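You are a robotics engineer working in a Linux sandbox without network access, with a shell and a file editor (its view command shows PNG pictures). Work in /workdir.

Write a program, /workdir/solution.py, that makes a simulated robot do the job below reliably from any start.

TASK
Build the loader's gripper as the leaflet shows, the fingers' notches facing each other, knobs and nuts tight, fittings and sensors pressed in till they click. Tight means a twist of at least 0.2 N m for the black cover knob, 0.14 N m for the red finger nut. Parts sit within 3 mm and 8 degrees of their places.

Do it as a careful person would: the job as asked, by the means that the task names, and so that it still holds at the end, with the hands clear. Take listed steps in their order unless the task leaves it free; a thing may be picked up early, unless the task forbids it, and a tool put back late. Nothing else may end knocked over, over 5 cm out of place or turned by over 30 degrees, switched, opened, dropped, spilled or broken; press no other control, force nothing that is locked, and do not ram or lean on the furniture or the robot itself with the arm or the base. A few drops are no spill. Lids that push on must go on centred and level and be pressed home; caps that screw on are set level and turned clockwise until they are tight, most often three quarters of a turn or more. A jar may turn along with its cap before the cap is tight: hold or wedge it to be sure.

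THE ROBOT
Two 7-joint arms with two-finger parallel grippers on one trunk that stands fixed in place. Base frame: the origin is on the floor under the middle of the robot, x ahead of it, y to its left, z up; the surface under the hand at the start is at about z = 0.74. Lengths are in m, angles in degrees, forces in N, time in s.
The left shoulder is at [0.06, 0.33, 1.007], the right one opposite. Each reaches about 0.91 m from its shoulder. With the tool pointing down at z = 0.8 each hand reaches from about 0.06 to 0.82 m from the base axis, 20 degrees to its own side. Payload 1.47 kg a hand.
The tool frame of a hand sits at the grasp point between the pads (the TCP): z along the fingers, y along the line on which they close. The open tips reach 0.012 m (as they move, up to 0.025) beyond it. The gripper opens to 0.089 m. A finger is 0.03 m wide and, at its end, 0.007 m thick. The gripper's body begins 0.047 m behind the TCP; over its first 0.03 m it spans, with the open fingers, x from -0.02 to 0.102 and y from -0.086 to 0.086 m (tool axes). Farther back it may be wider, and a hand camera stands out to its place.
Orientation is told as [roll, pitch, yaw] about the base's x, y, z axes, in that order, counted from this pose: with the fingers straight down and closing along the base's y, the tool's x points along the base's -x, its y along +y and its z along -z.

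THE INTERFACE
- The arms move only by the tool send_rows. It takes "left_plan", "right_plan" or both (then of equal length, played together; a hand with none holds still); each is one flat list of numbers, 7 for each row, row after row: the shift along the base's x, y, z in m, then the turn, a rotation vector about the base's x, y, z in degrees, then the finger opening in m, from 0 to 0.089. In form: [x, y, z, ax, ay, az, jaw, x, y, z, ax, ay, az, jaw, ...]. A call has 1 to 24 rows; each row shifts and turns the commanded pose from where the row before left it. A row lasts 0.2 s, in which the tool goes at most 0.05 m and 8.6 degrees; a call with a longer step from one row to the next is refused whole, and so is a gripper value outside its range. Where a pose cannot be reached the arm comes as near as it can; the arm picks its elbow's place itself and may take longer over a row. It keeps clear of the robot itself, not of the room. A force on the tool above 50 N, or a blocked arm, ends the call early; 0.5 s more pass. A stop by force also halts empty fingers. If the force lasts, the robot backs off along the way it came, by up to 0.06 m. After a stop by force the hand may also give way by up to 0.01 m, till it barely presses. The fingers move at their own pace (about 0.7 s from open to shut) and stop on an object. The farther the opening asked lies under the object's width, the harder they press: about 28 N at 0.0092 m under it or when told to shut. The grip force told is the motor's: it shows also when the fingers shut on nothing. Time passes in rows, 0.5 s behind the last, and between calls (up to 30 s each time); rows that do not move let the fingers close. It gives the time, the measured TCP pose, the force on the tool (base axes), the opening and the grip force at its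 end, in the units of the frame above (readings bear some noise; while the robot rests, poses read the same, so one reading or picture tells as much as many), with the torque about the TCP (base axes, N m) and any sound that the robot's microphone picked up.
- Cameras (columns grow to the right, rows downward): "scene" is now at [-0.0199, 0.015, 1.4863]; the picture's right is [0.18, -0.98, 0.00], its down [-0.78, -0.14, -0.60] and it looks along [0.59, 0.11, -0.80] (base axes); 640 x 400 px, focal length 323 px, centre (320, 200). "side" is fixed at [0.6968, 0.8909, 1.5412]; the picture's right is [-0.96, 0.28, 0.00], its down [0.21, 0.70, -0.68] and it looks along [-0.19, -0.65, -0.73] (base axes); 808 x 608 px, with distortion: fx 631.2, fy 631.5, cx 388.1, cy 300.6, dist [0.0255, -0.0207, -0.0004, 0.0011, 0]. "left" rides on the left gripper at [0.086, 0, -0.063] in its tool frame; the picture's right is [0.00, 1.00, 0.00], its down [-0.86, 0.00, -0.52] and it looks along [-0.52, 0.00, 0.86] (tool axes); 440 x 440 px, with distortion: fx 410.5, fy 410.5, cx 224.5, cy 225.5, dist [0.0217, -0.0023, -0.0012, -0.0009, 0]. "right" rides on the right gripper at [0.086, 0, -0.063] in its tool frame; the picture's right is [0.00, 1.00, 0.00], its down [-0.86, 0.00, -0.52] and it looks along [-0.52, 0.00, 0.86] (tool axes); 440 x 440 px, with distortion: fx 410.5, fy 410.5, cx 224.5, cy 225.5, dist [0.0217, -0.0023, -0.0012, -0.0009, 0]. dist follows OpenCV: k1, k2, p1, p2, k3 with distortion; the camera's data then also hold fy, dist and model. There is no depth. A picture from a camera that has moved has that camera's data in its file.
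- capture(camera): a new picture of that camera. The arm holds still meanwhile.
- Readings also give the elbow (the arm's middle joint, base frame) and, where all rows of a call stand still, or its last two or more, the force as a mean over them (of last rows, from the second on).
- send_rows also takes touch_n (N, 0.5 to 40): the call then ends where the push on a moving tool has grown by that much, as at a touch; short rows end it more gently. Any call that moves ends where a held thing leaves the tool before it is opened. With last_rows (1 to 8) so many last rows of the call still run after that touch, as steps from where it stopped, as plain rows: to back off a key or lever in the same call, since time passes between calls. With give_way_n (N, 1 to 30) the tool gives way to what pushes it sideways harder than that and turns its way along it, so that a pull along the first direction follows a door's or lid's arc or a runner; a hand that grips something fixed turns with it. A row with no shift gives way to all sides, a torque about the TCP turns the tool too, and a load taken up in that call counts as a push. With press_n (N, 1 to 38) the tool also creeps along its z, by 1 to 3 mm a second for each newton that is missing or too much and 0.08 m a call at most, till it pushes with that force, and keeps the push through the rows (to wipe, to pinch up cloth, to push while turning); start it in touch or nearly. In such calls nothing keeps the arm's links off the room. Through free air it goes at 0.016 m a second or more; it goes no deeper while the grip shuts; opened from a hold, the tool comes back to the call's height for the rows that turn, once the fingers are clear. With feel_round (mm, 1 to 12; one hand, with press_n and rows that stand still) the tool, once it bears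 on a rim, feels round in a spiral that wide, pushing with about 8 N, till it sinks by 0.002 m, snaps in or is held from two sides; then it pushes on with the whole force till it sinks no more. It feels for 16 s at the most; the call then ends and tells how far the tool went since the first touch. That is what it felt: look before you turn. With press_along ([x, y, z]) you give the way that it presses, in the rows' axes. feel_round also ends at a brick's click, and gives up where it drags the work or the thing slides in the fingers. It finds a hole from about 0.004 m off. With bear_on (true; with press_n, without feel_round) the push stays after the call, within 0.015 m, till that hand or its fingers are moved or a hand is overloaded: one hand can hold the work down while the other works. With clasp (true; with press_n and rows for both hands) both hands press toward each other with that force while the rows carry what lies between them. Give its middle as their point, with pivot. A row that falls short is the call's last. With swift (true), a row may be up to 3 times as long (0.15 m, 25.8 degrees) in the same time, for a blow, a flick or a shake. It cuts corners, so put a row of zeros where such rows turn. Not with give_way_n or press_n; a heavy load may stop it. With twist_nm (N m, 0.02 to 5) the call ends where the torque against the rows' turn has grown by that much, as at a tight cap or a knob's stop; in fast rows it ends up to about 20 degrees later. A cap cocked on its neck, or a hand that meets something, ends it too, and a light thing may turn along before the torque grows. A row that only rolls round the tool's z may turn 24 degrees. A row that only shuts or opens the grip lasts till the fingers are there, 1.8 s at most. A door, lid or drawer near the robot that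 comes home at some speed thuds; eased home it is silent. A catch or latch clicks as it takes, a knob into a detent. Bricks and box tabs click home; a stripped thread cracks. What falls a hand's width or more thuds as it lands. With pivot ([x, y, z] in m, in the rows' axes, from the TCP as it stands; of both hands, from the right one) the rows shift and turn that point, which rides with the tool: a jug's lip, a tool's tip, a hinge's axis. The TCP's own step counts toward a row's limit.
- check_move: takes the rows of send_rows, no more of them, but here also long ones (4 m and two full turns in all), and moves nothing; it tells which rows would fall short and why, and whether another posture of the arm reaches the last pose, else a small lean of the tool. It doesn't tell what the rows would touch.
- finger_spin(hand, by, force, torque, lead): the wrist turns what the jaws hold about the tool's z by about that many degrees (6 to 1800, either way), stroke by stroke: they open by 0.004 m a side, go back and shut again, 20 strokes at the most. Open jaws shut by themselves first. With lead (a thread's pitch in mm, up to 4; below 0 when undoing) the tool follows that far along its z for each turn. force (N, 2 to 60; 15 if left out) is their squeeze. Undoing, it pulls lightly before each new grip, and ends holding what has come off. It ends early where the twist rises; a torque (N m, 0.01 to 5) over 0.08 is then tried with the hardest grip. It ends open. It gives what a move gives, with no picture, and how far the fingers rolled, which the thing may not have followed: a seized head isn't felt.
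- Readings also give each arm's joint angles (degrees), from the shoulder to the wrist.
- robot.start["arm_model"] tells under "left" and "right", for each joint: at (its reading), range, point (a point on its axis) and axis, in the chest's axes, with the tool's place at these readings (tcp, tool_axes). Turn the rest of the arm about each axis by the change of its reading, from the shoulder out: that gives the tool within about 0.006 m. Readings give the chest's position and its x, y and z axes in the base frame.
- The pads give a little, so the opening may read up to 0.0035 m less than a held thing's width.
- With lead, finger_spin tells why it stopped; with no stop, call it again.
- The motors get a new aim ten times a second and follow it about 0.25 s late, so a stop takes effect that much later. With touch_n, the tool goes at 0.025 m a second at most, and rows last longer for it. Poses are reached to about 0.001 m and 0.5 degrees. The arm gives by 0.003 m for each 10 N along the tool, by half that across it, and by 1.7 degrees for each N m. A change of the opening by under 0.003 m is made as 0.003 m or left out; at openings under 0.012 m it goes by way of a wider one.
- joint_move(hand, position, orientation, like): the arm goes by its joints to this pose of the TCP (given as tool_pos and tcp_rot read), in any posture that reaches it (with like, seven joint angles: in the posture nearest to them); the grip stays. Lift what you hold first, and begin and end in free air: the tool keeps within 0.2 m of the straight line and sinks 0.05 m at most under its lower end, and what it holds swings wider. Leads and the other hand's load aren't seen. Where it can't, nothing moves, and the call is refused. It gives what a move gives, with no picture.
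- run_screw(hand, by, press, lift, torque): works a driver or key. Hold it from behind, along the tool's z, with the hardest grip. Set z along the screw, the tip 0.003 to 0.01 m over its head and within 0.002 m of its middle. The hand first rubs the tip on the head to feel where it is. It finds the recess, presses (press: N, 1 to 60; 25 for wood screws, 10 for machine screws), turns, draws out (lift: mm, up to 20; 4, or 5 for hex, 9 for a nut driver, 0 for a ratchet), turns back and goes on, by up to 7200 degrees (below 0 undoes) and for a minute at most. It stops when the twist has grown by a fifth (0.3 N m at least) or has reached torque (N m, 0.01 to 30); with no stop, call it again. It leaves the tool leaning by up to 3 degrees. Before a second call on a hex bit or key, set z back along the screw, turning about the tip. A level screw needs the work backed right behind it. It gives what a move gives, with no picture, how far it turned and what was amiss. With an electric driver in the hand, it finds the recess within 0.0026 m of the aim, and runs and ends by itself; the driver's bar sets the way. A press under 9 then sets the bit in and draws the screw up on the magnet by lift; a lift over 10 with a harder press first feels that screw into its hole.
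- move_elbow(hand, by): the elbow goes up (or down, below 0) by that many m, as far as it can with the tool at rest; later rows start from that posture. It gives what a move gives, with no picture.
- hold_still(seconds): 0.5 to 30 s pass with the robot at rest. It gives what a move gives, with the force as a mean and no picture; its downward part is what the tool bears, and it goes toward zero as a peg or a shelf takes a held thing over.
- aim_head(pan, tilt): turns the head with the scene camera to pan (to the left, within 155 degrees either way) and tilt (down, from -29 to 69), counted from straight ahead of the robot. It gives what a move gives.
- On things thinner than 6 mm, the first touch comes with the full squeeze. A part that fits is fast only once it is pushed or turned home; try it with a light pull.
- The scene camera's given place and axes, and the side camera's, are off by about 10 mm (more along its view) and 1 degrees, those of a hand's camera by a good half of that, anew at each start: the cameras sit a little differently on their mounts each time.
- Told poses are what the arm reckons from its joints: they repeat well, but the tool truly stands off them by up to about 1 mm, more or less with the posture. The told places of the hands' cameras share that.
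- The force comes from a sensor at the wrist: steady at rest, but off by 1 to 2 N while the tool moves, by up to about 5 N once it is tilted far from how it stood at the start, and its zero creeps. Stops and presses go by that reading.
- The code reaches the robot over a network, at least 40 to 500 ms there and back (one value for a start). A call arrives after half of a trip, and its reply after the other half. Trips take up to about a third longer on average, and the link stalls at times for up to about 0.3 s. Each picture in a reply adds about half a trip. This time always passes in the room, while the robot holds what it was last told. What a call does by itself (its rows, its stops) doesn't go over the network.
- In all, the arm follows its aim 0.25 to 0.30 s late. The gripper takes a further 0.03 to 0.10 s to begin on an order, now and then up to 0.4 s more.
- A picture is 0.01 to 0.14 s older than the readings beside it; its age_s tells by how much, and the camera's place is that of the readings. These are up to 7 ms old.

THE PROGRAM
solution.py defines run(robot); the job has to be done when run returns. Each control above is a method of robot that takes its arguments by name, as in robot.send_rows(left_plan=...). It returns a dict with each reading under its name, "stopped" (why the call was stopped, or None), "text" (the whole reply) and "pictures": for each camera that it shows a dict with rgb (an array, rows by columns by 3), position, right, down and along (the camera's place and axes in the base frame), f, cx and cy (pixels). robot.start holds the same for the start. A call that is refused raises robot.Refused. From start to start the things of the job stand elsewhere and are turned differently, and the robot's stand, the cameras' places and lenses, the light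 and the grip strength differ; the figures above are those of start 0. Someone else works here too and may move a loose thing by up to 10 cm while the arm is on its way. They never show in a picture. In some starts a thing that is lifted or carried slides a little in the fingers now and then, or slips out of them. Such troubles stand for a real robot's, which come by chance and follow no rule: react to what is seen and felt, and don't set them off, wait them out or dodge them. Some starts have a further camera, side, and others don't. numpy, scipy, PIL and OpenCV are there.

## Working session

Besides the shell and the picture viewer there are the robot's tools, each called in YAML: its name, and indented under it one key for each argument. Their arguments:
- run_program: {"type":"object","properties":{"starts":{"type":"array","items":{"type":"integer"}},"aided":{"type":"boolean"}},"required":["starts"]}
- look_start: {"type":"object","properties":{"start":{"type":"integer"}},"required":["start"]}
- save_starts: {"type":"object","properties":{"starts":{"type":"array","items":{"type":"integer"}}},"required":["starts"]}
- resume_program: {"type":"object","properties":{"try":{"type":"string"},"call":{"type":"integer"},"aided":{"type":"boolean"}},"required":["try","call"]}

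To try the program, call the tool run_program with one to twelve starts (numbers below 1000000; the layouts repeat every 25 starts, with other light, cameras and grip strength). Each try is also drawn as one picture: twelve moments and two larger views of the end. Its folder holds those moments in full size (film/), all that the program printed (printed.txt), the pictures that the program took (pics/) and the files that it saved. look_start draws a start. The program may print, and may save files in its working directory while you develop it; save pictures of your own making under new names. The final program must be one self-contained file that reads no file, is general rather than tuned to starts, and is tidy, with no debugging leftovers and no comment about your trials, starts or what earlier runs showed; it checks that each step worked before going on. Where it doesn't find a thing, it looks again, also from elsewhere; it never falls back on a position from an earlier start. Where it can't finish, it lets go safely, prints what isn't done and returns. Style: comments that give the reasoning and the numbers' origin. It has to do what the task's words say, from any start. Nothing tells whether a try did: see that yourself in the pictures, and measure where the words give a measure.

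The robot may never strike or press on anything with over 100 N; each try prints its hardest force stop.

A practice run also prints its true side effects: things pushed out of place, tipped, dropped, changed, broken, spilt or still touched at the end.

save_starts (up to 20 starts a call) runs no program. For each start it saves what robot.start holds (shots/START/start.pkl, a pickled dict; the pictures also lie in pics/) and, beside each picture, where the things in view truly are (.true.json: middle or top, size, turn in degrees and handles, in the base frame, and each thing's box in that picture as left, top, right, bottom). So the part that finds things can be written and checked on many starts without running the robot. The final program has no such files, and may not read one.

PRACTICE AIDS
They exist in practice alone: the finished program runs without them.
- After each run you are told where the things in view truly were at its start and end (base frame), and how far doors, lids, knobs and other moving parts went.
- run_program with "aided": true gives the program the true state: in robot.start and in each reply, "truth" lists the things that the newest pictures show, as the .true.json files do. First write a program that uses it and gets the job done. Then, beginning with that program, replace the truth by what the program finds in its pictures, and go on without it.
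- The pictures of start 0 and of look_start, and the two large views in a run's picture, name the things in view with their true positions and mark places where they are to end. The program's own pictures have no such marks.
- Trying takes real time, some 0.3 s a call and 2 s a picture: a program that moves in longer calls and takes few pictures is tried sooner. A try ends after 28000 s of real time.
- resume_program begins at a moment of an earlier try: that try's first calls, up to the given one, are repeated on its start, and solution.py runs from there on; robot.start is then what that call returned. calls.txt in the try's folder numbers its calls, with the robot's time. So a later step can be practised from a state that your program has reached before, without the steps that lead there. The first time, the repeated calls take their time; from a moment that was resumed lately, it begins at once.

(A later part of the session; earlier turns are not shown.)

```bash
cd /workdir && sed -n 1,380p src/80_job.py
```

```text
# --------------------------------------------------------------------------
# The job
# --------------------------------------------------------------------------

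LOOKING_DOWN = 31  # the pitch at which a hand's camera looks straight down
THREAD_LEAD = {KNOB: 1.25 * MM, NUT: 1.0 * MM}  # M8 and M6
# Openings relative to a part's width: a grip of about 12 N, the full 28 N, and room to turn round it.
LIGHT, FIRM, CLEAR = 4 * MM, 12 * MM, 9 * MM


def eye_pose(target, distance, yaw, pitch=LOOKING_DOWN):
    """The tool pose whose camera looks at the target from that distance."""
    axes = tool_axes(yaw, pitch)
    return pose(np.array(target) - axes @ apply(CAMERA, (0, 0, distance)), axes)


class Load:
    """A part in the hand: its pose in the tool frame, the opening that holds it, and where it can be put back."""

    def __init__(self, kind, local, width, refuge):
        self.kind, self.local, self.width, self.refuge = kind, local, width, refuge
        self.lean = None  # of the hand at the first look


class Job:
    def __init__(self, robot):
        self.robot = robot
        self.arms = [Arm(robot, hand) for hand in HANDS]
        self.scene = None
        self.steps = leaflet_steps()
        self.surveys = 0

    @property
    def clicked(self):
        """Whether a click was heard since the last part came to its place."""
        return any(arm.clicked for arm in self.arms)

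    # ---- getting about

    def travel(self, arm, target, jaw=None):
        """Goes to the target; where no direct way is clear, by way of a plain posture in front of the shoulder."""
        if not self.go_direct(arm, target, jaw):
            plain = pose((0.45, 0.2 * arm.side, TABLE + 0.2), tool_axes(180))
            log("  VIA")  #DEV
            if not (self.go_direct(arm, plain, None) and self.go_direct(arm, target, jaw)):
                raise Trouble("there is no clear way")

    def go_direct(self, arm, target, jaw):
        """Goes by way of the postures between, as high as the map asks for; False if there is no such way."""
        joints, short = arm.kinematics.solve([target], spare=3)
        if short[0] > MM:
            raise Trouble("a pose is out of reach")
        distance, _ = apart(arm.aim, target)
        count = int(max(2, distance / 0.012, np.abs(joints[0] - arm.joints).max() / 4)) + 1
        postures = np.linspace(arm.joints, joints[0], count)
        path, shares = arm.kinematics.forward(np.radians(postures))[0], np.linspace(0, 1, count)
        for end, wanted, weights in ((0, arm.aim, 1 - shares), (-1, target, shares)):  # the model is a little off
            shift, twist = wanted[:3, 3] - path[end, :3, 3], turn_vector(wanted[:3, :3] @ path[end, :3, :3].T)
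            path[:, :3, 3] += np.outer(weights, shift)
            path[:, :3, :3] = turn(np.outer(weights, twist)) @ path[:, :3, :3]
        if self.scene:
            path, postures = self.clear_path(arm, path, postures, jaw)
        if path is None:
            return False
        if path[0, 2, 3] > arm.aim[2, 3] + 2 * MM:
            arm.move(path[0], 0.02)
        if jaw is not None and abs(jaw - arm.jaw) > 0.1 * MM:
            arm.set_jaw(jaw)
        arm.follow_postures(path, postures)
        if path[-1, 2, 3] > target[2, 3] + 0.1 * MM:
            arm.follow([target], shift=0.015)
        return True

    def clear_path(self, arm, path, postures, jaw):
        """Lifts a path over what is in its way. Tall things stand at the back, where the arm
        cannot reach over them, so there the path draws back toward the robot instead."""
        heights = self.scene.heights()
        widths = sorted(round(w, 3) for w in (arm.jaw, arm.jaw if jaw is None else jaw))
        points = np.concatenate(hand_points(*([round(arm.width, 3)] * 2 if arm.load else widths)))[::2]
        if arm.load:
            points = np.r_[points, apply(arm.load.local, arm.load.kind.skin[::11])]
        best = (np.inf, None, None)
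        for back, aside in [(0, 0), *itertools.product((0.05, 0.11, 0.2), (0, 0.5, -0.5))]:
            detour = path.copy()
            detour[:, :2, 3] += np.outer(np.clip(path[:, 0, 3] - 0.5, 0, back), (-1, aside))
            out, home = arm.line(path[0], detour[0], 0.012), arm.line(detour[-1], path[-1], 0.012)
            detour = np.array([path[0], *out, *detour[1:], *home])
            detour[:, 2, 3] = heights.safe_levels(detour, points)
            near = np.pad(postures, ((len(out), len(home)), (0, 0)), "edge")
            joints, short = arm.kinematics.solve(detour, 0, near)
            # The model is good to 6 mm, so a path that falls short by that much is a last choice.
            cost = detour[:, 2, 3].max() - path[[0, -1], 2, 3].max() + back + 40 * short.max()
            if cost < best[0] and short.max() < 8 * MM and arm.kinematics.bulge(joints) < 6 * MM:
                best = (cost, detour, joints)
            if best[0] < 0.07:
                break
        return best[1:]

    @staticmethod
    def parking(arm):
        return eye_pose((0.42, 0.5 * arm.side, TABLE), 0.42, 180)

    def park(self, arm):
        if apart(arm.aim, self.parking(arm))[0] > 0.02:
            self.travel(arm, self.parking(arm), WIDE_OPEN)

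    def make_way(self, arm):
        for other in self.arms:
            if other is not arm:
                self.park(other)

    # ---- looking

    def unfold(self, arm):
        """From the start posture, with the elbow out, to the one with the elbow up."""
        target = self.parking(arm)
        joints = arm.kinematics.solve([target])[0][0]
        if not arm.move_by_joints(target, joints):
            arm.follow([pose(target[:3, 3], arm.aim[:3, :3])])
            if not arm.move_by_joints(target, joints):
                self.travel(arm, target)

    def sweep(self, arm, shift=(0, 0), yaw=180):
        """Six views of this arm's half of the mat; from 0.42 m up each covers 0.45 m square."""
        self.make_way(arm)
        views = []
        for x, y in ((0.42, 0.5), (0.75, 0.5), (0.75, 0.28), (0.75, 0.06), (0.42, 0.06), (0.42, 0.28)):
            target = eye_pose((x + shift[0], (y + shift[1]) * arm.side, TABLE), 0.42, yaw)
            if apart(arm.aim, target)[0] > 0.01:
                self.travel(arm, target, WIDE_OPEN)
            views.append(arm.look())
        return views

    def sight_body(self, arm, body):
        """Views of the body from several sides, which also calibrate this hand's camera."""
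        self.make_way(arm)
        middle = apply(body, BODY.middle)
        sightings = []
        for distance, way in ((0.34, 0), (0.25, 1), (0.25, -1)):
            ways = np.array(list(itertools.product((65, 45, 25), (5, 15, 25, 35, 45))))
            options = [eye_pose(middle, distance, 180 + way * turned, pitch) for turned, pitch in ways]
            costs = arm.kinematics.strain(options) + (ways @ (-1, 1) / 25 if way else np.abs(ways[:, 1] - 30) / 10)
            if not np.isfinite(costs.min()):
                continue
            self.travel(arm, options[costs.argmin()])
            view = arm.look()
            support, T = body_sighting(view, body)
            if support > 0.55:
                T = fit(view, BODY.shape, T, pose(middle), (10, 10, 10, 3, 3, 3), 2 * MM)
                sightings.append((arm.hand, view.told, inverse(view.pose) @ T))
            log("sighting", arm.hand, support)  #DEV
        if len(sightings) < 2:
            raise Trouble(f"the {arm.hand} camera does not make out the body")
        return sightings

    def survey(self):
        for arm in self.arms:
            self.unfold(arm)
        for shift in ((0, 0), (-0.06, -0.08)):
            views = {arm: self.sweep(arm, shift) for arm in self.arms}
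            support, seen = max((find_body(view) for own in views.values() for view in own), key=lambda entry: entry[0])
            if support > 0.35:
                break
        else:
            raise Trouble("the gripper's body was not found")
        body = flat_pose(*seen[:2, 3], TABLE, yaw_of(seen))
        sightings = [entry for arm in self.arms[::-1] for entry in self.sight_body(arm, body)]
        body, mounts = calibrate(sightings, body)
        self.scene = Scene(body)
        for arm in self.arms:
            arm.mount = mounts[arm.hand]
            for view in views[arm]:
                view.remount(arm.mount)
        self.take_stock([view for own in views.values() for view in own])

    def take_stock(self, views):
        self.scene.things = [thing for thing in self.scene.things if thing.fixed]
        for view in views:
            self.scene.notice(view, LOOSE_KINDS + WOODEN_KINDS, newer=False)
        for view in views:
            self.scene.carve(view)
        log("stock", *[f"\n  {t.kind.name} {t.merit:.2f} {(t.middle * 1000).round()} {yaw_of(t.pose):.0f}" for t in sorted(self.scene.things, key=lambda t: t.kind.name)])  #DEV

    def view_of(self, arms, target, least, pitches, near=None, unlike=()):
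        """Looks at a target from at least that far, at the first pitch that suits, in a pose
        like `near` and from another side than the views `unlike`. Gives the arm and the view."""
        heights = self.scene.heights()
        options, costs = [], []
        for extra, rank, yaw in itertools.product((0, 0.05, 0.1, 0.18), range(len(pitches)), range(0, 360, 15)):
            options.append(eye_pose(target, least + extra, yaw, pitches[rank]))
            costs.append(extra * 20 + rank + (0 if near is None else apart(options[-1], near)[1] / 120))
        options, points = np.array(options), np.concatenate(hand_points(WIDE_OPEN, WIDE_OPEN))[::2]
        costs = np.where(heights.gaps(heights.wide, options, points) > 0.012, costs, np.inf)
        sight_lines = -(options @ CAMERA)[:, :3, 2]
        rays = target + sight_lines[:, None] * np.arange(0.02, 0.12, 0.005)[:, None]
        costs += 0.5 * Stack(self.scene.solids()).contains(rays).sum(1)
        for view in unlike:
            costs += 10 * np.exp(-np.linalg.norm(sight_lines + view.pose[:3, 2], axis=1) / 0.4)
        costs = np.array([costs + arm.kinematics.strain(options) for arm in arms])
        if not np.isfinite(costs.min()):
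            raise Trouble("there is no room to look from")
        which, option = np.unravel_index(costs.argmin(), costs.shape)
        arm = arms[which]
        self.make_way(arm)
        self.travel(arm, options[option], WIDE_OPEN)
        return arm, arm.look()

    def look_over(self, thing, plan, least, pitches):
        """Looks down on where a thing was seen and updates the scene; gives what is found of its kind."""
        arms, near = ([plan.arm], thing.pose @ plan.grasp.taking) if plan else (self.arms, None)
        _, view = self.view_of(arms, (*thing.middle[:2], self.scene.level), least, pitches, near)
        found = self.scene.notice(view)
        self.scene.carve(view)
        return [other for other in found if other.kind is thing.kind]

    def choose(self, step):
        """The known part that suits the step best: plainly seen, on the step's side, and free to take."""
        side = np.sign(step.place(self.scene)[1, 3] - self.scene.body.pose[1, 3])
        known, choices = self.scene.loose(step.kind), []
        for thing in sorted(known, key=lambda thing: -side * thing.middle[1] - 3 * min(thing.merit, 0.4)):
            plan = plan_for(self.scene, self.arms, thing, step)
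            if plan.final:
                return thing, plan
            choices.append((thing, plan))
        return min(choices, key=lambda choice: 1 + choice[1].shoves if choice[1] else 3)

    def restock(self, kind):
        """Surveys the mat anew for a part that is missing, from other places each time."""
        self.surveys += 1
        shift = ((0.05, -0.08), (-0.05, 0.06), (0, 0))[self.surveys % 3]
        views = [view for arm in self.arms for view in self.sweep(arm, shift)]
        self.take_stock(views)
        if not self.scene.loose(kind):
            spots = [spot for view in views for spot in self.scene.strays(view, kind)
                     if 0.25 < spot[0] < self.scene.body.pose[0, 3] + 0.3 and abs(spot[1]) < 0.65]
            log("strays", np.array(spots))  #DEV
            if spots:  # it may be there, but not in its usual rest
                self.scene.lost = Thing(kind, pose(spots[self.surveys % len(spots)]))
            raise Trouble(f"no {kind.name} is to be seen lying on the mat")

    def locate(self, step):
        """A part for the step, freshly seen from near by, and the plan for it."""
        for _ in range(4):
            if not self.scene.loose(step.kind):
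                self.restock(step.kind)
            thing, plan = self.choose(step)
            # From 0.4 m the view takes in the 10 cm by which someone may have moved the part.
            found = (self.look_over(thing, plan, 0.2 + step.kind.radius, (LOOKING_DOWN, 42))
                     or self.look_over(thing, plan, 0.4, (20, 42, LOOKING_DOWN)))
            if found:
                thing = min(found, key=lambda other: np.linalg.norm(other.middle - thing.middle))
                plan = plan_for(self.scene, self.arms, thing, step)
                if not plan:
                    self.scene.lost = thing
                    raise Trouble(f"no way was found to take the {step.kind.name}")
                return thing, plan
            if thing in self.scene.things:
                self.scene.things.remove(thing)
        raise Trouble(f"no {step.kind.name} was found where it had been seen")

    def hunt(self):
        """Looks for the lost part from three sides: from near by if its whereabouts are in the
        scene, else from far enough to take in where it may have bounced. True if it shows."""
        scene, lost = self.scene, self.scene.lost
        target, distance, reach = lost.middle, 0.18 + 0.8 * lost.kind.radius, 0.025
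        if lost not in scene.things:
            target[2], distance, reach = scene.heights().exact[cells_of(target)], 0.33, 0.14
        arm, view = self.view_of(self.arms, target, distance, (LOOKING_DOWN, 42, 20))
        views = [view]
        for _ in range(2):
            views.append(self.view_of([arm], target, distance, (0, 60, 10, 20), unlike=views)[1])
        for view in views:
            view.pose = inverse(scene.reckoning_error(view, target)) @ view.pose
        scene.things = [thing for thing in scene.things if thing is not lost]
        log_hunt(scene, views, lost, reach)  #DEV
        found = Hunt(scene, lost.kind, views).find(lost, reach)
        log("  HUNT", lost.kind.name, reach, "merit", found.merit, found.middle * 1000, "from", lost.middle * 1000, "tipped", found.kind.tipped_by(found.pose[2, :3]), [v.number for v in views], np.array([support_of(v, found.shape, found.pose, scene.solids())[0] for v in views]))  #DEV
        if found.merit < 0.52:  # by chance, up to half of a wrong pose's edges lie on some edge
            return False
        scene.lost = found
        scene.things.append(found)
        return True

    @staticmethod
    def see_load(arm, view):
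        """Measures how the part lies in the fingers; True if it has slid since the last look.

        Between flat pads it can slide along their two sides, and turn. One camera misjudges
        distance by millimetres, so it cannot tell the two sides apart; but a part's weight and
        the pushes on it are upright. So it is free to the side only as far as the hand has pitched.
        """
        load, shape = arm.load, arm.load.kind.shape
        pads, known = arm.tool @ pose((0, 0, tip_reach(load.width) - 6 * MM)), arm.tool @ load.local
        lean, slid = np.degrees(np.arctan2(-arm.tool[2, 0], -arm.tool[2, 2])), False
        if load.lean is None:  # the first look, with the part still on the mat
            T = fit(view, shape, known, pads, (1, 1.5, 0.3, 0.2, 0.2, 0.4), 2.5 * MM)
            support, load.lean = support_of(view, shape, T)[0], lean
        else:
            T = fit(view, shape, known, pads, (0.2, 0.3, 0.2, 0.1, 0.1, 0.1), 1 * MM)
            support = support_of(view, shape, T)[0]
            upright = nudged(pads, (0, 0, 0, 0, (lean + load.lean) / 2, 0))
            slack = (0.15 + abs(lean - load.lean) / 60, 0.5, 4, 0.2, 4, 0.2)
            starts = [(0, 0, z, 0, pitch, 0) for z in (0, 3, -3, 6) for pitch in (0, -7, 7)]
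            better, free = best_fit(view, shape, known, upright, slack, 2 * MM, starts)
            change = inverse(pads) @ free @ inverse(known) @ pads  #DEV
            log("    free", load.kind.name, support, better, change[:3, 3] * 1000, turn_vector(change[:3, :3]), "SLID" * bool(better > support + 0.15))  #DEV
            # A slide of 1 mm takes about half of the edges off their places; chance gains far less.
            if better > support + 0.15:
                T, support, slid = free, better, True
        change = inverse(pads) @ T @ inverse(known) @ pads  #DEV
        log("    load", load.kind.name, support, change[:3, 3] * 1000, turn_vector(change[:3, :3]))  #DEV
        log_fit(view, load.kind, T)  #DEV
        if support < 0.4:
            raise Trouble(f"it does not show how the {load.kind.name} lies in the fingers")
        load.local = inverse(arm.tool) @ T
        return slid

    def see_place(self, arm, view, step):
        """Gives the error of the arm's own reckoning, as the body shows it; updates the step's rack."""
        scene = self.scene
        held = [(arm.load.kind.shape, arm.tool @ arm.load.local)] if arm.load else []
        error = scene.reckoning_error(view, step.place(scene)[:3, 3], held)
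        if step.parent:
            # A rack slides along its slot at a touch, and takes along what sits on its post.
            rack = step.parent.thing
            riders = [other.thing for other in self.steps if other.parent is step.parent and other.thing]
            stack = Stack([(thing.kind.shape, inverse(rack.pose) @ thing.pose) for thing in [rack] + riders])
            others, T = scene.solids([rack] + riders, error) + held, error @ rack.pose
            starts = [(x, 0, 0, 0, 0, 0) for x in (0, -2.5, 2.5)]
            support, T = best_fit(view, stack, T, T, (1.5, 0.7, 0, 0, 0, 0.5), 2 * MM, starts, others)
            if support < 0.4:  # hidden; where it was last seen is the better guess
                return error
            move = inverse(error) @ T @ inverse(rack.pose)
            for thing in [rack] + riders:
                thing.pose = move @ thing.pose
            T = fit(view, RACK.shape, T, T, (0.4, 0.4, 0, 0, 0, 0.2), 0.7 * MM, scene.solids([rack], error) + held)
            log("    rack", support, (inverse(error @ rack.pose) @ T)[:3, 3] * 1000, "at", (inverse(step.parent.place(scene)) @ inverse(error) @ T)[:3, 3] * 1000)  #DEV
            log_fit(view, RACK, T)  #DEV
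            rack.pose = inverse(error) @ T
        return error

    # ---- handling

    def pick(self, thing, plan):
        arm, grasp, kind, width = plan.arm, plan.grasp, thing.kind, plan.grasp.width
        self.make_way(arm)
        tool = thing.pose @ grasp.taking
        tips = apply(tool, hand_points(width, width)[0])[:, 2].min()
        gap = max(0.03, apply(thing.pose, kind.skin)[:, 2].max() + 0.012 - tips)
        self.scene.misses.append(tool)  # until it has worked, so that a retry takes another grasp
        self.travel(arm, raised(tool, gap), grasp.opening)
        view = arm.look()  #DEV
        support, T = self.scene.refit(view, thing)  #DEV
        support, T = self.scene.refit(arm.look(), thing)  #FINAL
        log("    pregrasp", kind.name, support, (T - thing.pose)[:3, 3] * 1000, yaw_of(T) - yaw_of(thing.pose))  #DEV
        log_fit(view, kind, T)  #DEV
        if support < (0.3 if thing.tumbled else 0.45) or apart(T, thing.pose)[0] > 5 * MM:
            raise Trouble(f"the {kind.name} is no longer where it was seen")
        thing.pose, tool = T, T @ grasp.taking
        arm.move(arm.corrected(raised(tool, gap - 0.018)), 0.01)
        self.reach_down(arm, tool)
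        arm.set_jaw(width - FIRM)
        if not -5 * MM < arm.width - width < 2 * MM + 4 * MM * (not plan.final):
            raise Trouble(f"the fingers missed the {kind.name}")
        self.scene.misses.pop()
        self.scene.forget(thing)
        if kind is COVER and not thing.tumbled and thing.middle[2] > self.scene.level + 0.01:
            self.scene.things.append(Thing(TRESTLE, flat_pose(*thing.middle[:2], self.scene.level, yaw_of(T))))
        local = inverse(arm.tool) @ tool @ inverse(grasp.local)
        arm.load = Load(kind, local, arm.width, plan.goal if thing.tumbled else T)
        if plan.final:
            self.see_load(arm, arm.look())

    def reach_down(self, arm, tool):
        if arm.move(arm.corrected(tool), 2 * MM, touch_n=5):
            if arm.tool[2, 3] > tool[2, 3] + 2 * MM:
                raise Trouble("a finger met something on its way down")
            arm.rise(0.7 * MM)
```

```bash
cd /workdir && sed -n 380,720p src/80_job.py
```

```text
            arm.rise(0.7 * MM)

    def let_go(self, arm):
        """Gives the Thing that was the arm's load."""
        load, arm.load = arm.load, None
        arm.set_jaw(arm.width + RELEASE + 1.5 * MM)
        return Thing(load.kind, arm.tool @ load.local)

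    def set_down(self, arm, goal):
        """Puts the load on the mat, by touch; without a goal, on whatever lies straight below."""
        if goal is None:
            arm.move(raised(arm.aim, self.scene.level - arm.aim[2, 3]), 4 * MM, touch_n=3)
        elif np.greater(apart(arm.aim, tool := goal @ inverse(arm.load.local)), (0.005, 3)).any():
            self.travel(arm, raised(tool, 0.018))
            arm.move(raised(tool, -8 * MM), 1.5 * MM, touch_n=3)
        thing = self.let_go(arm)
        self.scene.things.append(thing)
        arm.rise(0.04)
        return thing

    def shove(self, thing, plan):
        arm, tool, shift = plan.arm, thing.pose @ plan.grasp.taking, (plan.goal - thing.pose)[:3, 3]
        self.make_way(arm)
        self.scene.misses.append(tool)  # should the part stay where it is, the next push will be another
        self.travel(arm, raised(tool, 0.025), 0.0)
        self.reach_down(arm, tool)
        arm.move(shifted(arm.aim, shift), 5 * MM, touch_n=12)  # far more than any part takes to slide
        thing.pose = shifted(thing.pose, (arm.tool - tool)[:3, 3] * (1, 1, 0))
        arm.move(shifted(arm.aim, -4 * MM * unit(shift)))
        arm.rise(0.04)

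    def relocate(self, thing, plan):
        """Brings a thing to a stop on its way; gives its record there."""
        log("  relocate", plan.arm.hand, "shove" * bool(plan.shoves), plan.cost, tilt_of(thing.pose @ plan.grasp.taking), tilt_of(plan.goal @ plan.grasp.local), thing.middle, apply(plan.goal, thing.kind.middle), thing.kind.tipped_by(plan.goal[2, :3]))  #DEV
        if plan.shoves:
            self.shove(thing, plan)
            return thing
        self.pick(thing, plan)
        return self.set_down(plan.arm, plan.goal)

    def lower_in(self, arm, step, tool):
        """Lowers the part from just over its mouth; True if it gets as deep as it should."""
        arm.move(raised(tool, step.mouth + 3.5 * MM), 5 * MM)
        if self.see_load(arm, arm.look()):
            return False
        end = arm.corrected(tool)
        enough = step.mouth - 0.6 * MM if step.twist else step.drop + 2.5 * MM
        # A light touch finds the seat. Mouths have lead-ins 2 mm wide, down which a firmer push guides the part.
        for push in (4, 10, 12):
            rows, height = [], arm.aim[2, 3] - tool[2, 3]
            while height > -2 * MM:
                # A stop takes 0.25 s to act, so the rows are short wherever a touch is likely.
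                height -= 3 * MM if step.drop + 5.5 * MM < height < step.mouth - 6 * MM else 0.8 * MM
                rows.append(raised(end, height))
            arm.play(rows, touch_n=push)
            log("    left", push, (arm.tool - tool)[:3, 3] @ tool[:3, :3] * 1000 * (1, 1, 0), (arm.tool - tool)[2, 3] * 1000, arm.force)  #DEV
            if arm.tool[2, 3] - tool[2, 3] < enough:
                return True
            end[:2, 3] = arm.tool[:2, 3]  # the next push goes on from where this one has guided the part
        # A knob or nut that resists a light pull has caught its thread after all.
        return bool(step.twist) and arm.move(raised(arm.aim, 3 * MM), 0.6 * MM, touch_n=4)

    def insert(self, arm, step):
        """Brings the part that the arm holds into its place; gives the tool's pose with the part fully home."""
        hover = step.top + (0.022 if step.parent else 0.014)
        self.travel(arm, raised(step.seat(self.scene) @ inverse(arm.load.local), hover))
        for each in self.arms:
            each.clicked = False
        # Later tries go a lead-in's width to each side.
        for aside in ((0, 0), (0, 0), (-2, 0), (2, 0), (0, 2), (0, -2)):
            view = arm.look()
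            self.see_load(arm, view)
            error = self.see_place(arm, view, step)
            tool = error @ step.seat(self.scene) @ inverse(arm.load.local)
            tool = shifted(tool, turn((0, 0, yaw_of(tool))) @ (*aside, 0) * MM)
            arm.move(raised(tool, step.top + 8 * MM), 8 * MM)
            if self.lower_in(arm, step, tool):
                return tool
            arm.rise(tool[2, 3] + hover - arm.aim[2, 3])
        raise Trouble(f"the {step.name} does not go in")

    def screw(self, arm, step, seated):
        """Runs a knob or nut down its stud, stroke by stroke, and tightens it. The fingers end open round it."""
        load, arm.load = arm.load, None
        grip, lead = step.kind.grip, THREAD_LEAD[step.kind]
        # Across the pads the part is centred, whatever the camera says.
        axis = apply(arm.tool, load.local[:3, 3] * (abs(load.local[0, 3]) > 1.5 * MM, 0, 1))
        axis[2] = (seated @ load.local)[2, 3] + grip.middle[2] - grip.depth + tip_reach(grip.width)
        height = arm.tool[2, 3] - seated[2, 3]

        def clockwise(start, angles):
            return [flat_pose(*axis, -angle) @ pose(-axis) @ start for angle in angles]

        def room():
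            return 168 - arm.kinematics.sense * arm.joints[6]

        def regrip():
            """Back by whole lobes of the knob, and toward where the stud pulled the hand."""
            axis[:2] += np.clip(0.1 * arm.force[:2], -1, 1) * MM
            arm.set_jaw(load.width + CLEAR)
            arm.aim = raised(arm.aim, (arm.tool - arm.aim)[2, 3])  # rolling rows follow the thread by themselves
            upright = pose(axis + max(height, 0) * UP, tool_axes(yaw_of(arm.tool) + 180))
            arm.move(upright)
            arm.play(clockwise(upright, -22.5 * np.arange(1, 2 * int((335 - room()) / 45) + 1)))
            arm.set_jaw(load.width - LIGHT)
            if arm.width < load.width - 3 * MM:
                raise Trouble(f"the {step.name} is no longer between the fingers")

        for stroke in range(16):  # about 7 strokes of 315 degrees bring it down
            before = arm.joints[6]
            pace = 15 if stroke else 8  # the first grip may be askew, and only a pure roll may go fast
            if room() < 30 or not arm.play(clockwise(arm.aim, np.arange(pace, room(), pace)), twist_nm=0.08):
                height -= lead * abs(arm.joints[6] - before) / 360
                regrip()
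                continue
            height -= lead * abs(arm.joints[6] - before) / 360
            if room() < 70:
                regrip()
            # The sensor's zero is off by a few hundredths, so the aim is half as much again as is asked for.
            arm.set_jaw(load.width - FIRM)
            twists = []
            while len(twists) < 12 and max(twists, default=0) < 1.5 * step.twist:
                arm.play(clockwise(arm.aim, (2, 4)))
                twists.append(arm.moment[2])
            arm.set_jaw(load.width + CLEAR)
            log("    twists", np.array(twists), arm.moment[2], "height", height * 1000, stroke)  #DEV
            if max(twists) - arm.moment[2] > 1.15 * step.twist:
                return
            regrip()
        raise Trouble(f"the {step.name} does not get tight")

    def centre_slide(self, arm, step):
        """With the fingers round its nut, pushes a rack back to the middle of its slot."""
        place = step.parent.place(self.scene)
        for _ in range(3):
            self.see_place(arm, arm.look(), step)
            off = (step.parent.thing.pose - place)[:3, 3] @ place[:3, 0]
            if abs(off) < 0.9 * MM:
                return
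            log("    centring", off * 1000)  #DEV
            arm.set_jaw(step.kind.grip.width - LIGHT)
            arm.move(shifted(arm.aim, -off * place[:3, 0]), 1 * MM)
            arm.set_jaw(step.kind.grip.width + CLEAR)

    def press(self, step):
        """Presses on the part's top with the shut fingers till it clicks: plugs need up to 30 N. Gives the arm."""
        top = apply(step.place(self.scene), (0, 0, step.kind.shape.bounds()[1, 2]))
        options = [pose(top - axes[:, 2] * tip_reach(0), axes) for axes in
                   [tool_axes(yaw_of(self.scene.body.pose) + yaw) for yaw in range(0, 360, 15)]]
        crowding = self.scene.heights(without=step.thing).crowding(options, 0.0, 0.0)
        costs = np.array([arm.kinematics.strain(options, HEADROOM) + 5 * np.linalg.norm(arm.tool[:3, 3] - top)
                          for arm in self.arms]) + crowding
        which, option = np.unravel_index(costs.argmin(), costs.shape)
        arm, tool = self.arms[which], options[option]
        self.make_way(arm)
        self.travel(arm, raised(tool, 0.014), 0.0)
        arm.move(arm.corrected(tool), 1 * MM, touch_n=3)
        for _ in range(10):
            if self.clicked or arm.force[2] > 34 or arm.tool[2, 3] < tool[2, 3] - 4 * MM:
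                break
            arm.move(raised(arm.aim, -3 * MM), 1 * MM)  # about 7 N more
        log("    pressed", self.clicked, (arm.tool[2, 3] - tool[2, 3]) * 1000, arm.force)  #DEV
        arm.move(raised(tool, 0.03), 0.01)
        if not self.clicked:
            raise Trouble(f"the {step.name} did not click")
        return arm

    def examine(self, arm, view, step):
        """How the view shows the step's part: the support and its pose."""
        error = self.see_place(arm, view, step)
        seat, shape = error @ step.seat(self.scene), step.kind.shape
        others = self.scene.solids([step.thing], error)
        # It sits on its guide, so a miss is mostly one of height or lean. Only a rack is free to slide.
        slack = (2, 2, 0.5, 1, 1, 2) if step.kind is RACK else (0.6, 0.6, 2, 2, 2, 5)
        starts = [(0, 0, z, 0, 0, 0) for z in np.arange(0, step.mouth / MM + 2, 4)]
        starts += [(0, 0, 0, 0, 0, yaw) for yaw in (-20, 20) if step.kind in (KNOB, FITTING)]
        support, T = best_fit(view, shape, seat, pose(apply(seat, step.kind.middle)), slack, 2.5 * MM, starts, others)
        off = inverse(seat) @ T  #DEV
        log("    sits", step.name, support, off[:3, 3] * 1000, turn_vector(off[:3, :3]))  #DEV
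        log_fit(view, step.kind, T)  #DEV
        return support, inverse(error) @ T

    def confirm(self, arm, step, higher=0.0):
        """Checks that the part sits in its place, or up to so much higher; gives its pose.

        The first look is from where `arm` stands; a doubt is settled from other sides.
        """
        thing, views = step.thing, []
        for _ in range(3):
            if arm and not views:
                views.append(arm.look())
            else:
                arm, view = self.view_of([arm] if arm else self.arms, thing.middle, 0.18, (5, 15, 25), unlike=views)
                views.append(view)
            support, T = self.examine(arm, views[-1], step)
            if support > 0.55 and step.accepts(self.scene, T, higher):
                if thing.kind is RACK:
                    thing.pose = flat_pose(*T[:2, 3], thing.pose[2, 3], yaw_of(T))
                return T
        thing.pose, thing.fixed, step.thing, self.scene.lost = T, False, None, thing
        raise Trouble(f"the {step.name} does not sit in its place")

    # ---- the steps

    def fetch(self, step):
        """Takes a part for the step, by way of other spots if need be; gives the arm that holds it."""
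        for _ in range(5):
            thing, plan = self.locate(step)
            if plan.final:
                log("  plan", plan.arm.hand, plan.cost, tilt_of(thing.pose @ plan.grasp.taking), plan.goal[:3, 3], plan.grasp.opening)  #DEV
                self.pick(thing, plan)
                step.alike = inverse(step.place(self.scene)) @ plan.goal
                return plan.arm
            thing = self.relocate(thing, plan)
            thing.pose = step.kind.settled(thing.pose, self.scene.level)
        raise Trouble(f"the {step.kind.name} could not be brought within reach")

    def rescue(self, step):
        """Finds the lost part and, unless it has fallen into its place, lays it in its usual rest on the mat."""
        scene, kind = self.scene, step.kind
        for _ in range(8):
            near_by = scene.lost in scene.things
            if not self.hunt():
                if not near_by:
                    scene.lost = None  # a survey of the whole mat will follow
                    return
            elif near_by:
                thing = scene.lost
                if step.accepts(scene, thing.pose, step.mouth if step.twist else step.drop * step.clicks):
                    scene.forget(thing)
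                    return self.put_in_place(step)
                settled = kind.settled(thing.pose, scene.level)
                on_mat = thing.middle[2] < apply(settled, kind.middle)[2] + 2.5 * MM
                if on_mat and kind.tipped_by(thing.pose[2, :3]) < 7:
                    scene.forget(thing)
                    return scene.things.append(Thing(kind, settled))
                plan = plan_righting(scene, self.arms, thing) or plan_shove(scene, self.arms, thing)
                if not plan:
                    raise Trouble(f"no way was found to free the {kind.name}")
                scene.lost = self.relocate(thing, plan)
        raise Trouble(f"the {kind.name} could not be laid the right way up")

    def put_in_place(self, step):
        step.thing = Thing(step.kind, step.seat(self.scene), fixed=True)
        self.scene.things.append(step.thing)

    def take_on_stud(self, step):
        """Grips a knob or nut anew whose screwing was broken off; gives the arm and its pose when home."""
        T, kind = self.confirm(None, step, step.mouth), step.kind
        thing, heights = step.thing, self.scene.heights(without=step.thing)
        thing.pose = T = flat_pose(*T[:3, 3], yaw_of(T))
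        plan = best_move(self.arms, kind, T, grasps_of(self.scene, kind, T, heights), [T], heights, step.lean)
        if not plan:
            raise Trouble(f"there is no room to grip the {step.name}")
        self.pick(thing, plan)
        return plan.arm, raised(plan.arm.tool, step.seat(self.scene)[2, 3] - T[2, 3])

    def mount(self, step):
        """Does a step, or what is left of it."""
        arm = None
        if self.scene.lost:
            self.rescue(step)
        if not step.thing or step.twist:
            if step.thing:
                arm, seated = self.take_on_stud(step)
            else:
                arm = self.fetch(step)
                seated = self.insert(arm, step)
            self.put_in_place(step)
            if step.twist:
                self.screw(arm, step, seated)
                if step.parent:
                    self.centre_slide(arm, step)
            else:
                self.let_go(arm)
            arm.rise(0.045)
        if step.clicks:
            self.confirm(arm, step, step.drop + 2 * MM)
            arm = self.press(step)
        self.confirm(arm, step)
        step.done = True

    def recover(self):
        """Brings both hands, empty, into free air."""
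        for arm in self.arms:
            load = arm.load
            if load and arm.gripping:
                refuge, load.refuge = load.refuge, None  # should the way there fail, it is set down where it is
                self.scene.lost = self.set_down(arm, refuge)
            elif load:
                log("SLIP", load.kind.name, arm.tool[:3, 3], load.refuge[:3, 3] if load.refuge is not None else None)  #DEV
                self.scene.lost, arm.load = Thing(load.kind, arm.tool @ load.local), None
            elif arm.gripping:
                arm.set_jaw(arm.width + CLEAR)
            if self.scene and arm.tool[2, 3] < self.scene.level + 0.15:
                arm.rise(0.04)
            arm.move_by_joints(arm.tool, arm.joints)  # this sets the commanded pose anew

    def persist(self, action, *arguments):
        """Tries an action up to eight times; True once it has worked."""
        for attempt in range(8):
            try:
                if attempt:
                    self.recover()
                if attempt in (3, 5):  # a fresh approach, in case the arms' postures are to blame
                    self.withdraw()
                action(*arguments)
                return True
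            except Exception as trouble:  # also a refused call, or a fit that an odd picture upsets
                print(f"Trouble: {trouble}")
                log("TROUBLE", trouble, "" if isinstance(trouble, Trouble) else __import__("traceback").format_exc())  #DEV
        return False

    def withdraw(self):
        self.recover()
        for arm in self.arms:
            self.park(arm)

    def build(self):
        """Works through the leaflet until a step fails, then lets go and draws the hands back."""
        if dev_restore(self) or self.persist(self.survey):  #DEV
        if self.persist(self.survey):  #FINAL
            for step in self.steps:
                if step.thing: step.done = True; continue  #DEV
                if dev_save(self, step): break  #DEV
                if not self.persist(self.mount, step):
                    break
        self.persist(self.withdraw)
        left = [step.name for step in self.steps if not step.done]
        print(f"Not done: {', '.join(left)}." if left else "The gripper is built.")


def run(robot):
    Job(robot).build()
```

```bash
cd /workdir && cat src/70_plan.py
```

```text
# --------------------------------------------------------------------------
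# The leaflet's steps, and planning how to get a part from the mat to its place
# --------------------------------------------------------------------------

class Step:
    """One part to mount: its place `at` (x, y, z in mm, yaw) on its parent, the body by default.

    mouth: how far over its place the part meets what guides it (mm).
    top: how far over its place the highest thing under it reaches.
    drop: how far over its place the fingers may let go of it.
    lean: how far the hand may lean while it holds the part there.
    twist: the twist (N m) that the task calls tight, for what is screwed on.
    """

    def __init__(self, name, kind, at, mouth, top=0.0, drop=0.0, lean=31, parent=None, twist=None, clicks=False):
        self.name, self.kind, self.parent, self.lean = name, kind, parent, lean
        self.local = flat_pose(*np.array(at[:3]) * MM, at[3])
        self.mouth, self.top, self.drop = mouth * MM, max(top, mouth) * MM, drop * MM
        self.twist, self.clicks = twist, clicks
        self.alike = np.eye(4)  # which of the poses that count as its place the part takes
        self.thing = None  # set once the part is in its place
        self.done = False

    def place(self, scene):
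        return (self.parent.thing if self.parent else scene.body).pose @ self.local

    def seat(self, scene):
        return self.place(scene) @ self.alike

    def accepts(self, scene, T, higher=0.0):
        """Whether a part at pose T sits in the place, or up to so much higher; if so, notes which way round."""
        place, middle = self.place(scene), self.kind.middle
        alike = min(self.kind.alike, key=lambda alike: apart(place @ alike, T)[1])
        seat = place @ alike
        shift = apply(T, middle) - apply(seat, middle)
        # The task allows 3 mm and 8 degrees. Round parts have a pose that counts every 15 degrees.
        near = np.linalg.norm(shift[:2]) < 2.5 * MM and shift[2] < 2.5 * MM + higher
        if near and T[:3, 2] @ seat[:3, 2] > np.cos(np.radians(6)) and apart(seat, T)[1] < 10:
            self.alike = alike
            return True
        return False


def leaflet_steps():
    """The posts stand in the middle of the cover's slots, 53 mm out; the left rack's bar runs in front."""
    sides = (("left", 1), ("right", -1))
    racks = [Step(f"{name} rack", RACK, (0, 53 * side, 36.2, 90 * side), 12, top=28) for name, side in sides]
    steps = [Step("pinion", PINION, (0, 0, 36.2, 0), 22), *racks,
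             Step("cover", COVER, (0, 0, 48, 90), 16, top=43, drop=3.5)]
    steps += [Step(f"{name} knob", KNOB, (0, 98 * side, 54, 0), 9.2, lean=3, twist=0.2) for name, side in sides]
    for kind, height, options in ((RISER, 19.5, {}), (FINGER, 31.5, {}), (NUT, 45.5, {"lean": 3, "twist": 0.14})):
        mouth = 55 - height if kind is NUT else 44.5 - height  # the stud's top, or the post's
        steps += [Step(f"{name} {kind.name}", kind, (0, 0, height, 0), mouth, top=55 - height, parent=rack, **options)
                  for (name, _), rack in zip(sides, racks)]
    for kind, out in ((FITTING, 26), (SENSOR, 80)):
        steps += [Step(f"{name} {kind.name}", kind, (-50, out * side, 18, 0), 12, drop=5.5, lean=42, clicks=True)
                  for name, side in sides]
    return steps


class Grasp:
    """The tool's pose in the part's frame as it takes the part (`taking`) and then holds it (`local`).

    They differ where the fingers close askew and so turn the part square to themselves.
    """

    def __init__(self, taking, local, width, opening, cost=0.0):
        self.taking, self.local, self.width, self.opening, self.cost = taking, local, width, opening, cost


class Plan:
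    """An arm takes a thing with a grasp and brings it to `goal`: its place (`final`), or else a stop on the way."""

    def __init__(self, cost=np.inf, arm=None, grasp=None, goal=None):
        self.cost, self.arm, self.grasp, self.goal = cost, arm, grasp, goal
        self.final = False

    def __bool__(self):
        return self.arm is not None

    @property
    def shoves(self):
        """Whether the fingers stay shut and push the thing along."""
        return self.grasp.opening == 0


PITCHES = (0, 10, -10, 20, -20, 30, -30, 40, 50, 60)  # past 60 the gripper's body meets the table, past -30 its camera
RELEASE = 6 * MM  # how much the fingers open to let go
HEADROOM = 0.05  # the hand comes and goes by a pose about this much higher


def pad_pose(grip, middle, axes, aside, depth):
    """The tool pose that has a grip's middle between the pads, `aside` of their middle and `depth` from their tips."""
    return pose(middle - axes @ (aside, 0, tip_reach(grip.width) - depth), axes)


def grasps_of(scene, kind, T, heights, skews=(0,)):
    """The grasps for which there is room around a part that lies in its usual rest at pose T."""
    grip, grasps = kind.grip, []
    middle = apply(T, grip.middle)
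    floor = max(scene.level + 1.5 * MM, middle[2] - grip.depth)  # of the pads' lowest corner
    for skew in skews:
        tools, depths = [], []
        for (x, y, z), flip, pitch in itertools.product(grip.lines @ T[:3, :3].T, (0, 180), PITCHES):
            if abs(z) < 0.2:
                lean = np.radians(abs(pitch))
                aside = min(10, 0.225 * abs(pitch)) * MM  # a leaning pad takes the part near its low corner
                depth = min(grip.depth, (middle[2] - floor - (15.5 * MM - aside) * np.sin(lean)) / np.cos(lean))
                axes = tool_axes(np.degrees(np.arctan2(-x, y)) + flip + skew, pitch)
                tools.append(pad_pose(grip, middle, axes, -np.sign(pitch) * aside, depth))
                depths.append(depth)
        tools, depths = np.array(tools), np.array(depths)
        squared = flat_pose(*middle, skew) @ pose(-middle) @ T
        span = round(grip.width + 0.031 * np.sin(np.radians(abs(skew))), 4)
        # Where it is cramped, the fingers open less or stay higher.
        choices = [(min(span + spare, WIDE_OPEN), rise) for rise in (0, 3 * MM, 6 * MM) for spare in (12 * MM, 6 * MM)]
        costs = np.full((len(choices), len(tools)), np.inf)
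        for row, (opening, rise) in enumerate(choices):
            todo = (costs.min(0) > 0.7 * row) & ((rise == 0) | (depths - rise >= grip.least))
            costs[row, todo] = 0.7 * row + heights.crowding(raised(tools[todo], rise), grip.width, opening)
        for tool, row, cost in zip(tools, costs.argmin(0), costs.min(0)):
            opening, rise = choices[row]
            if np.isfinite(cost):
                tool = raised(tool, rise)
                cost += scene.ill_fame(tool) + tilt_of(tool) / 15 + abs(skew) / 10
                grasps.append(Grasp(inverse(T) @ tool, inverse(squared) @ tool, grip.width, opening, cost))
    return grasps


def best_move(arms, kind, T, grasps, goals, heights, lean, drop=0.0, onward=0.0):
    """The cheapest Plan from pose T to one of the goals, each of which has an `onward` cost."""
    best = Plan()
    if not grasps:
        return best
    takings = T @ np.array([grasp.taking for grasp in grasps])
    ends = np.array(goals)[None] @ np.array([grasp.local for grasp in grasps])[:, None]
    upright = tilt_of(ends) <= lean
    if not upright.any():
        return best
    # With round parts many pairs of grasp and goal end in the same tool pose.
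    _, first, again = np.unique(np.round(ends[upright].reshape(-1, 16) + 1e-5, 3), axis=0,
                                return_index=True, return_inverse=True)
    distinct = ends[upright][first]
    room = 0.5 * heights.crowding(raised(distinct, drop), kind.grip.width, kind.grip.width + RELEASE)
    for arm in arms:
        put = room + tilt_of(distinct) / 10
        # More to spare here, as the hand has to make up for a part that slides in the fingers.
        put[np.isfinite(put)] += arm.kinematics.strain(distinct[np.isfinite(put)], HEADROOM, spare=12)
        costs = np.full(upright.shape, np.inf)
        costs[upright] = put[again.ravel()]
        useful = np.isfinite(costs).any(1)
        costs[useful] += arm.kinematics.strain(takings[useful], HEADROOM)[:, None]
        costs += np.array([grasp.cost for grasp in grasps])[:, None] + onward
        i, j = np.unravel_index(costs.argmin(), costs.shape)
        if costs[i, j] < best.cost:
            best = Plan(costs[i, j], arm, grasps[i], goals[j])
    return best


HANDY = np.array([0.45, 0.0])  # around here both hands reach in any yaw
AWKWARD = 14  # a cost; turning a plug upright costs 7 at the least, and a grasp that has failed 8 more


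def free_spot(scene, heights, kind):
    spots = HANDY + np.array(list(itertools.product(np.arange(-0.09, 0.13, 0.01), np.arange(-0.25, 0.25, 0.01))))
    room = np.minimum(heights.room(scene.level)[cells_of(spots)], kind.radius + 0.055)
    return spots[np.argmax(room - 0.1 * np.linalg.norm(spots - HANDY, axis=1))]


def plan_for(scene, arms, thing, step):
    """Straight to the place if one arm can do that; else to a spot from which one can."""
    kind, heights = thing.kind, scene.heights(without=thing)
    places = [step.place(scene) @ alike for alike in kind.alike]

    def direct(T):
        return best_move(arms, kind, T, grasps_of(scene, kind, T, heights), places, heights, step.lean, step.drop)

    straight = direct(thing.pose)
    straight.final = bool(straight)
    if straight.cost < AWKWARD:
        return straight
    spot, rest = free_spot(scene, heights, kind), kind.rests[-1]
    period = rest.period or 30
    stops, onward = [], []
    for yaw in np.arange(0, period, 30):
        T = kind.lying(rest, *spot, scene.level, yaw)
        if heights.gaps(heights.loose, [T], kind.skin[::7])[0] > -MM:
            cost = direct(T).cost
            cost = cost if cost < AWKWARD else np.inf
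            for spin in np.arange(0, 360, period):
                stops.append(kind.lying(rest, *spot, scene.level, yaw + spin))
                # Where the part lies now is known to be no use, whatever a few millimetres seem to change.
                onward.append(np.inf if np.less(apart(stops[-1], thing.pose), (0.025, 20)).all() else cost)
    for skews in ((0,), (-15, 15, -30, 30)) if stops else ():
        grasps = grasps_of(scene, kind, thing.pose, heights, skews)
        plan = best_move(arms, kind, thing.pose, grasps, stops, heights, 62, 3 * MM, np.array(onward))
        if plan:
            return plan
    return straight or plan_shove(scene, arms, thing) or plan_righting(scene, arms, thing)


def tumbled_grasps(scene, thing, grip, heights):
    """The grasps for which there is room around a part that lies any way up."""
    T, tools, costs = thing.pose, [], []
    for line in np.r_[grip.lines, -grip.lines]:
        x, y, z = T[:3, :3] @ line
        roll = np.degrees(np.arcsin(np.clip(z, -1, 1)))
        square_on = turn((0, 0, np.degrees(np.arctan2(-x, y)))) @ turn((roll, 0, 0))
        alongs = (0,) if line[2] else (0, -3, 2)
        for pitch in PITCHES if abs(roll) < 42 else ():
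            axes = square_on @ tool_axes(0, pitch)
            for along, aside, depth in itertools.product(alongs, (0, -5, 5, -10, 10), (5, 2)):  # mm
                tools.append(pad_pose(grip, apply(T, grip.middle + along * MM * UP), axes, aside * MM, depth * MM))
                costs.append(abs(roll) / 10 + abs(pitch) / 30 + abs(along) / 4 + abs(aside) / 10 + (5 - depth) / 2)
    tools, costs, grasps = np.reshape(tools, (-1, 4, 4)), np.array(costs), []
    for opening, dearer in ((grip.width + 12 * MM, 0), (grip.width + 6 * MM, 1)):
        crowding = heights.crowding(tools, grip.width, opening)
        hand = np.concatenate(hand_points(opening, opening))[::2]
        fits = np.isfinite(crowding)
        for rise in (0, 0.007, 0.015, 0.03):  # nor may the hand meet the part itself on its way down
            fits[fits] = ~thing.kind.shape.contains(apply_each(inverse(T) @ raised(tools[fits], rise), hand)).any(1)
        grasps += [Grasp(inverse(T) @ tool, inverse(T) @ tool, grip.width, opening, cost + scene.ill_fame(tool))
                   for tool, cost in zip(tools[fits], (costs + crowding + dearer)[fits])]
        tools, costs = tools[~fits], costs[~fits]
    return grasps


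def plan_righting(scene, arms, thing):
    """Lays a tumbled part on the open mat, turned toward its usual rest as far as the hand can pitch."""
    kind, heights = thing.kind, scene.heights(without=thing)
    plans = [righting_by(scene, arms, thing, grip, heights) for grip in (kind.grip, *kind.spare_grips)]
    for plan, grip in zip(plans[1:], kind.spare_grips):  # held far from its middle, a part tends to swing
        plan.cost += 2 + np.linalg.norm(grip.middle - kind.middle) / 0.015
    return min(plans, key=lambda plan: plan.cost)


def righting_by(scene, arms, thing, grip, heights):
    kind, grasps = thing.kind, tumbled_grasps(scene, thing, grip, heights)
    if not grasps:
        return Plan()
    holds = np.array([grasp.local for grasp in grasps])
    fingers, rest = hand_points(grip.width, grip.width + RELEASE)
    costs, lows = np.zeros((2, len(PITCHES), len(grasps)))
    for row, pitch in enumerate(PITCHES):
        up = tool_axes(0, pitch)[2]
        ups = holds[:, :3, :3] @ up  # in the part's frame
        part_low = (kind.skin[::9] @ ups.T).min(0) - (holds[:, :3, 3] * ups).sum(1)
        lows[row] = np.minimum(part_low, min((fingers @ up).min() - 1 * MM, (rest @ up).min() - 5 * MM))
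        # Tipped by under 25 degrees a part settles by itself; else it had best lie square, on its side.
        tipped = kind.tipped_by(ups)
        fall = part_low - lows[row]
        costs[row] = tipped / 12 + (tipped > 25) * (6 + np.abs(wrap(tipped, 90)) / 10) + fall / (2 * MM)
    totals = costs.min(0) + [grasp.cost for grasp in grasps]
    totals = np.array([totals + arm.kinematics.strain(thing.pose @ holds, HEADROOM) for arm in arms])
    spot = free_spot(scene, heights, kind)
    for index in np.argsort(totals, axis=None)[:min(np.isfinite(totals).sum(), 30)]:
        arm, i = arms[index // len(grasps)], index % len(grasps)
        row, middle = costs[:, i].argmin(), apply(inverse(holds[i]), kind.middle)
        ends = np.array([pose((*(spot - (axes @ middle)[:2]), scene.level - lows[row, i]), axes)
                         for axes in (tool_axes(yaw, PITCHES[row]) for yaw in range(0, 360, 20))])
        goals = ends @ inverse(holds[i])
        put = arm.kinematics.strain(ends, HEADROOM) + heights.crowding(ends, grip.width, grip.width + RELEASE)
        put[heights.gaps(heights.loose, goals, kind.skin[::7]) < -2 * MM] = np.inf
        if np.isfinite(put.min()):
            return Plan(totals.flat[index], arm, grasps[i], goals[put.argmin()])
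    return Plan()


def shoving_poses(thing, way):
    """Tool poses with the shut fingers 4 mm behind a part, to push it that way; and their costs."""
    skin, across = apply(thing.pose, thing.kind.skin), np.cross(UP, way)
    foot, top = skin[:, 2].min(), skin[:, 2].max()
    # A low push slides a part. A high one topples it, which suits one that stands on edge.
    levels = [foot + 2 * MM, foot + 0.55 * (top - foot), top - 4 * MM]
    tools, costs = [], []
    for yaw, pitch, (rank, level) in itertools.product((0, 90, 180, 270), (0, 20, 40), enumerate(levels)):
        axes = tool_axes(np.degrees(np.arctan2(way[1], way[0])) + yaw, pitch)
        fingers = hand_points(0.0, 0.0)[0] @ axes.T
        lift = level - fingers[:, 2].min()
        tips = fingers[fingers[:, 2] + lift < level + 4 * MM]
        met = skin[skin[:, 2] > level]
        behind = (met @ way).min() - 4 * MM - (fingers[fingers[:, 2] + lift < top] @ way).max()
        centred = (met.mean(0) - tips.mean(0)) @ across
        for aside in (0, -8 * MM, 8 * MM):
            tools.append(pose(behind * way + (centred + aside) * across + lift * UP, axes))
            costs.append(abs(rank - thing.tumbled) + pitch / 20 + abs(aside) / (8 * MM) + (yaw % 180 == 0) / 2)
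    return np.array(tools), np.array(costs)


def plan_shove(scene, arms, thing):
    """Pushes a part that no grasp reaches toward open mat."""
    kind, heights = thing.kind, scene.heights(without=thing)
    room, half = heights.room(scene.level), np.ptp(kind.skin, axis=0) / 2
    # The part may graze what it lies against, so only its core has to pass.
    core = apply(thing.pose, kind.middle + (kind.skin[::5] - kind.middle) * (1 - 2.5 * MM / half)) + MM * UP
    pushes = []
    for way in level_ways(yaw_of(scene.body.pose) + np.arange(0, 360, 15)):
        shifts = np.outer(np.arange(0.01, 0.105, 0.01), way)
        free = np.minimum.accumulate(heights.gaps(heights.exact, [pose(shift) for shift in shifts], core)) > 0
        for shift in shifts[free][3::2]:
            end = thing.middle + shift
            worth = min(room[cells_of(end)], 0.08) - 0.3 * max(0.25, np.linalg.norm(end[:2] - HANDY))
            pushes.append((0.15 * np.linalg.norm(shift) - worth, way, shift))
    for _, way, shift in sorted(pushes, key=lambda push: push[0]):
        tools, costs = shoving_poses(thing, way)
        costs += [scene.ill_fame(tool) for tool in tools]
        for share in np.linspace(0, 1, int(np.linalg.norm(shift) / 0.012) + 1):
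            left = np.isfinite(costs)
            costs[left] += 0.1 * heights.crowding(pose(share * shift) @ tools[left], 0.0, 0.0)
        tools, costs = tools[np.isfinite(costs)], costs[np.isfinite(costs)]
        costs = np.array([costs + sum(arm.kinematics.strain(ends, HEADROOM) for ends in (tools, pose(shift) @ tools))
                          for arm in arms])
        if np.isfinite(costs).any():
            which, i = np.unravel_index(costs.argmin(), costs.shape)
            taking = inverse(thing.pose) @ tools[i]
            return Plan(costs.min(), arms[which], Grasp(taking, taking, 0.0, 0.0), shifted(thing.pose, shift))
    return Plan()
```

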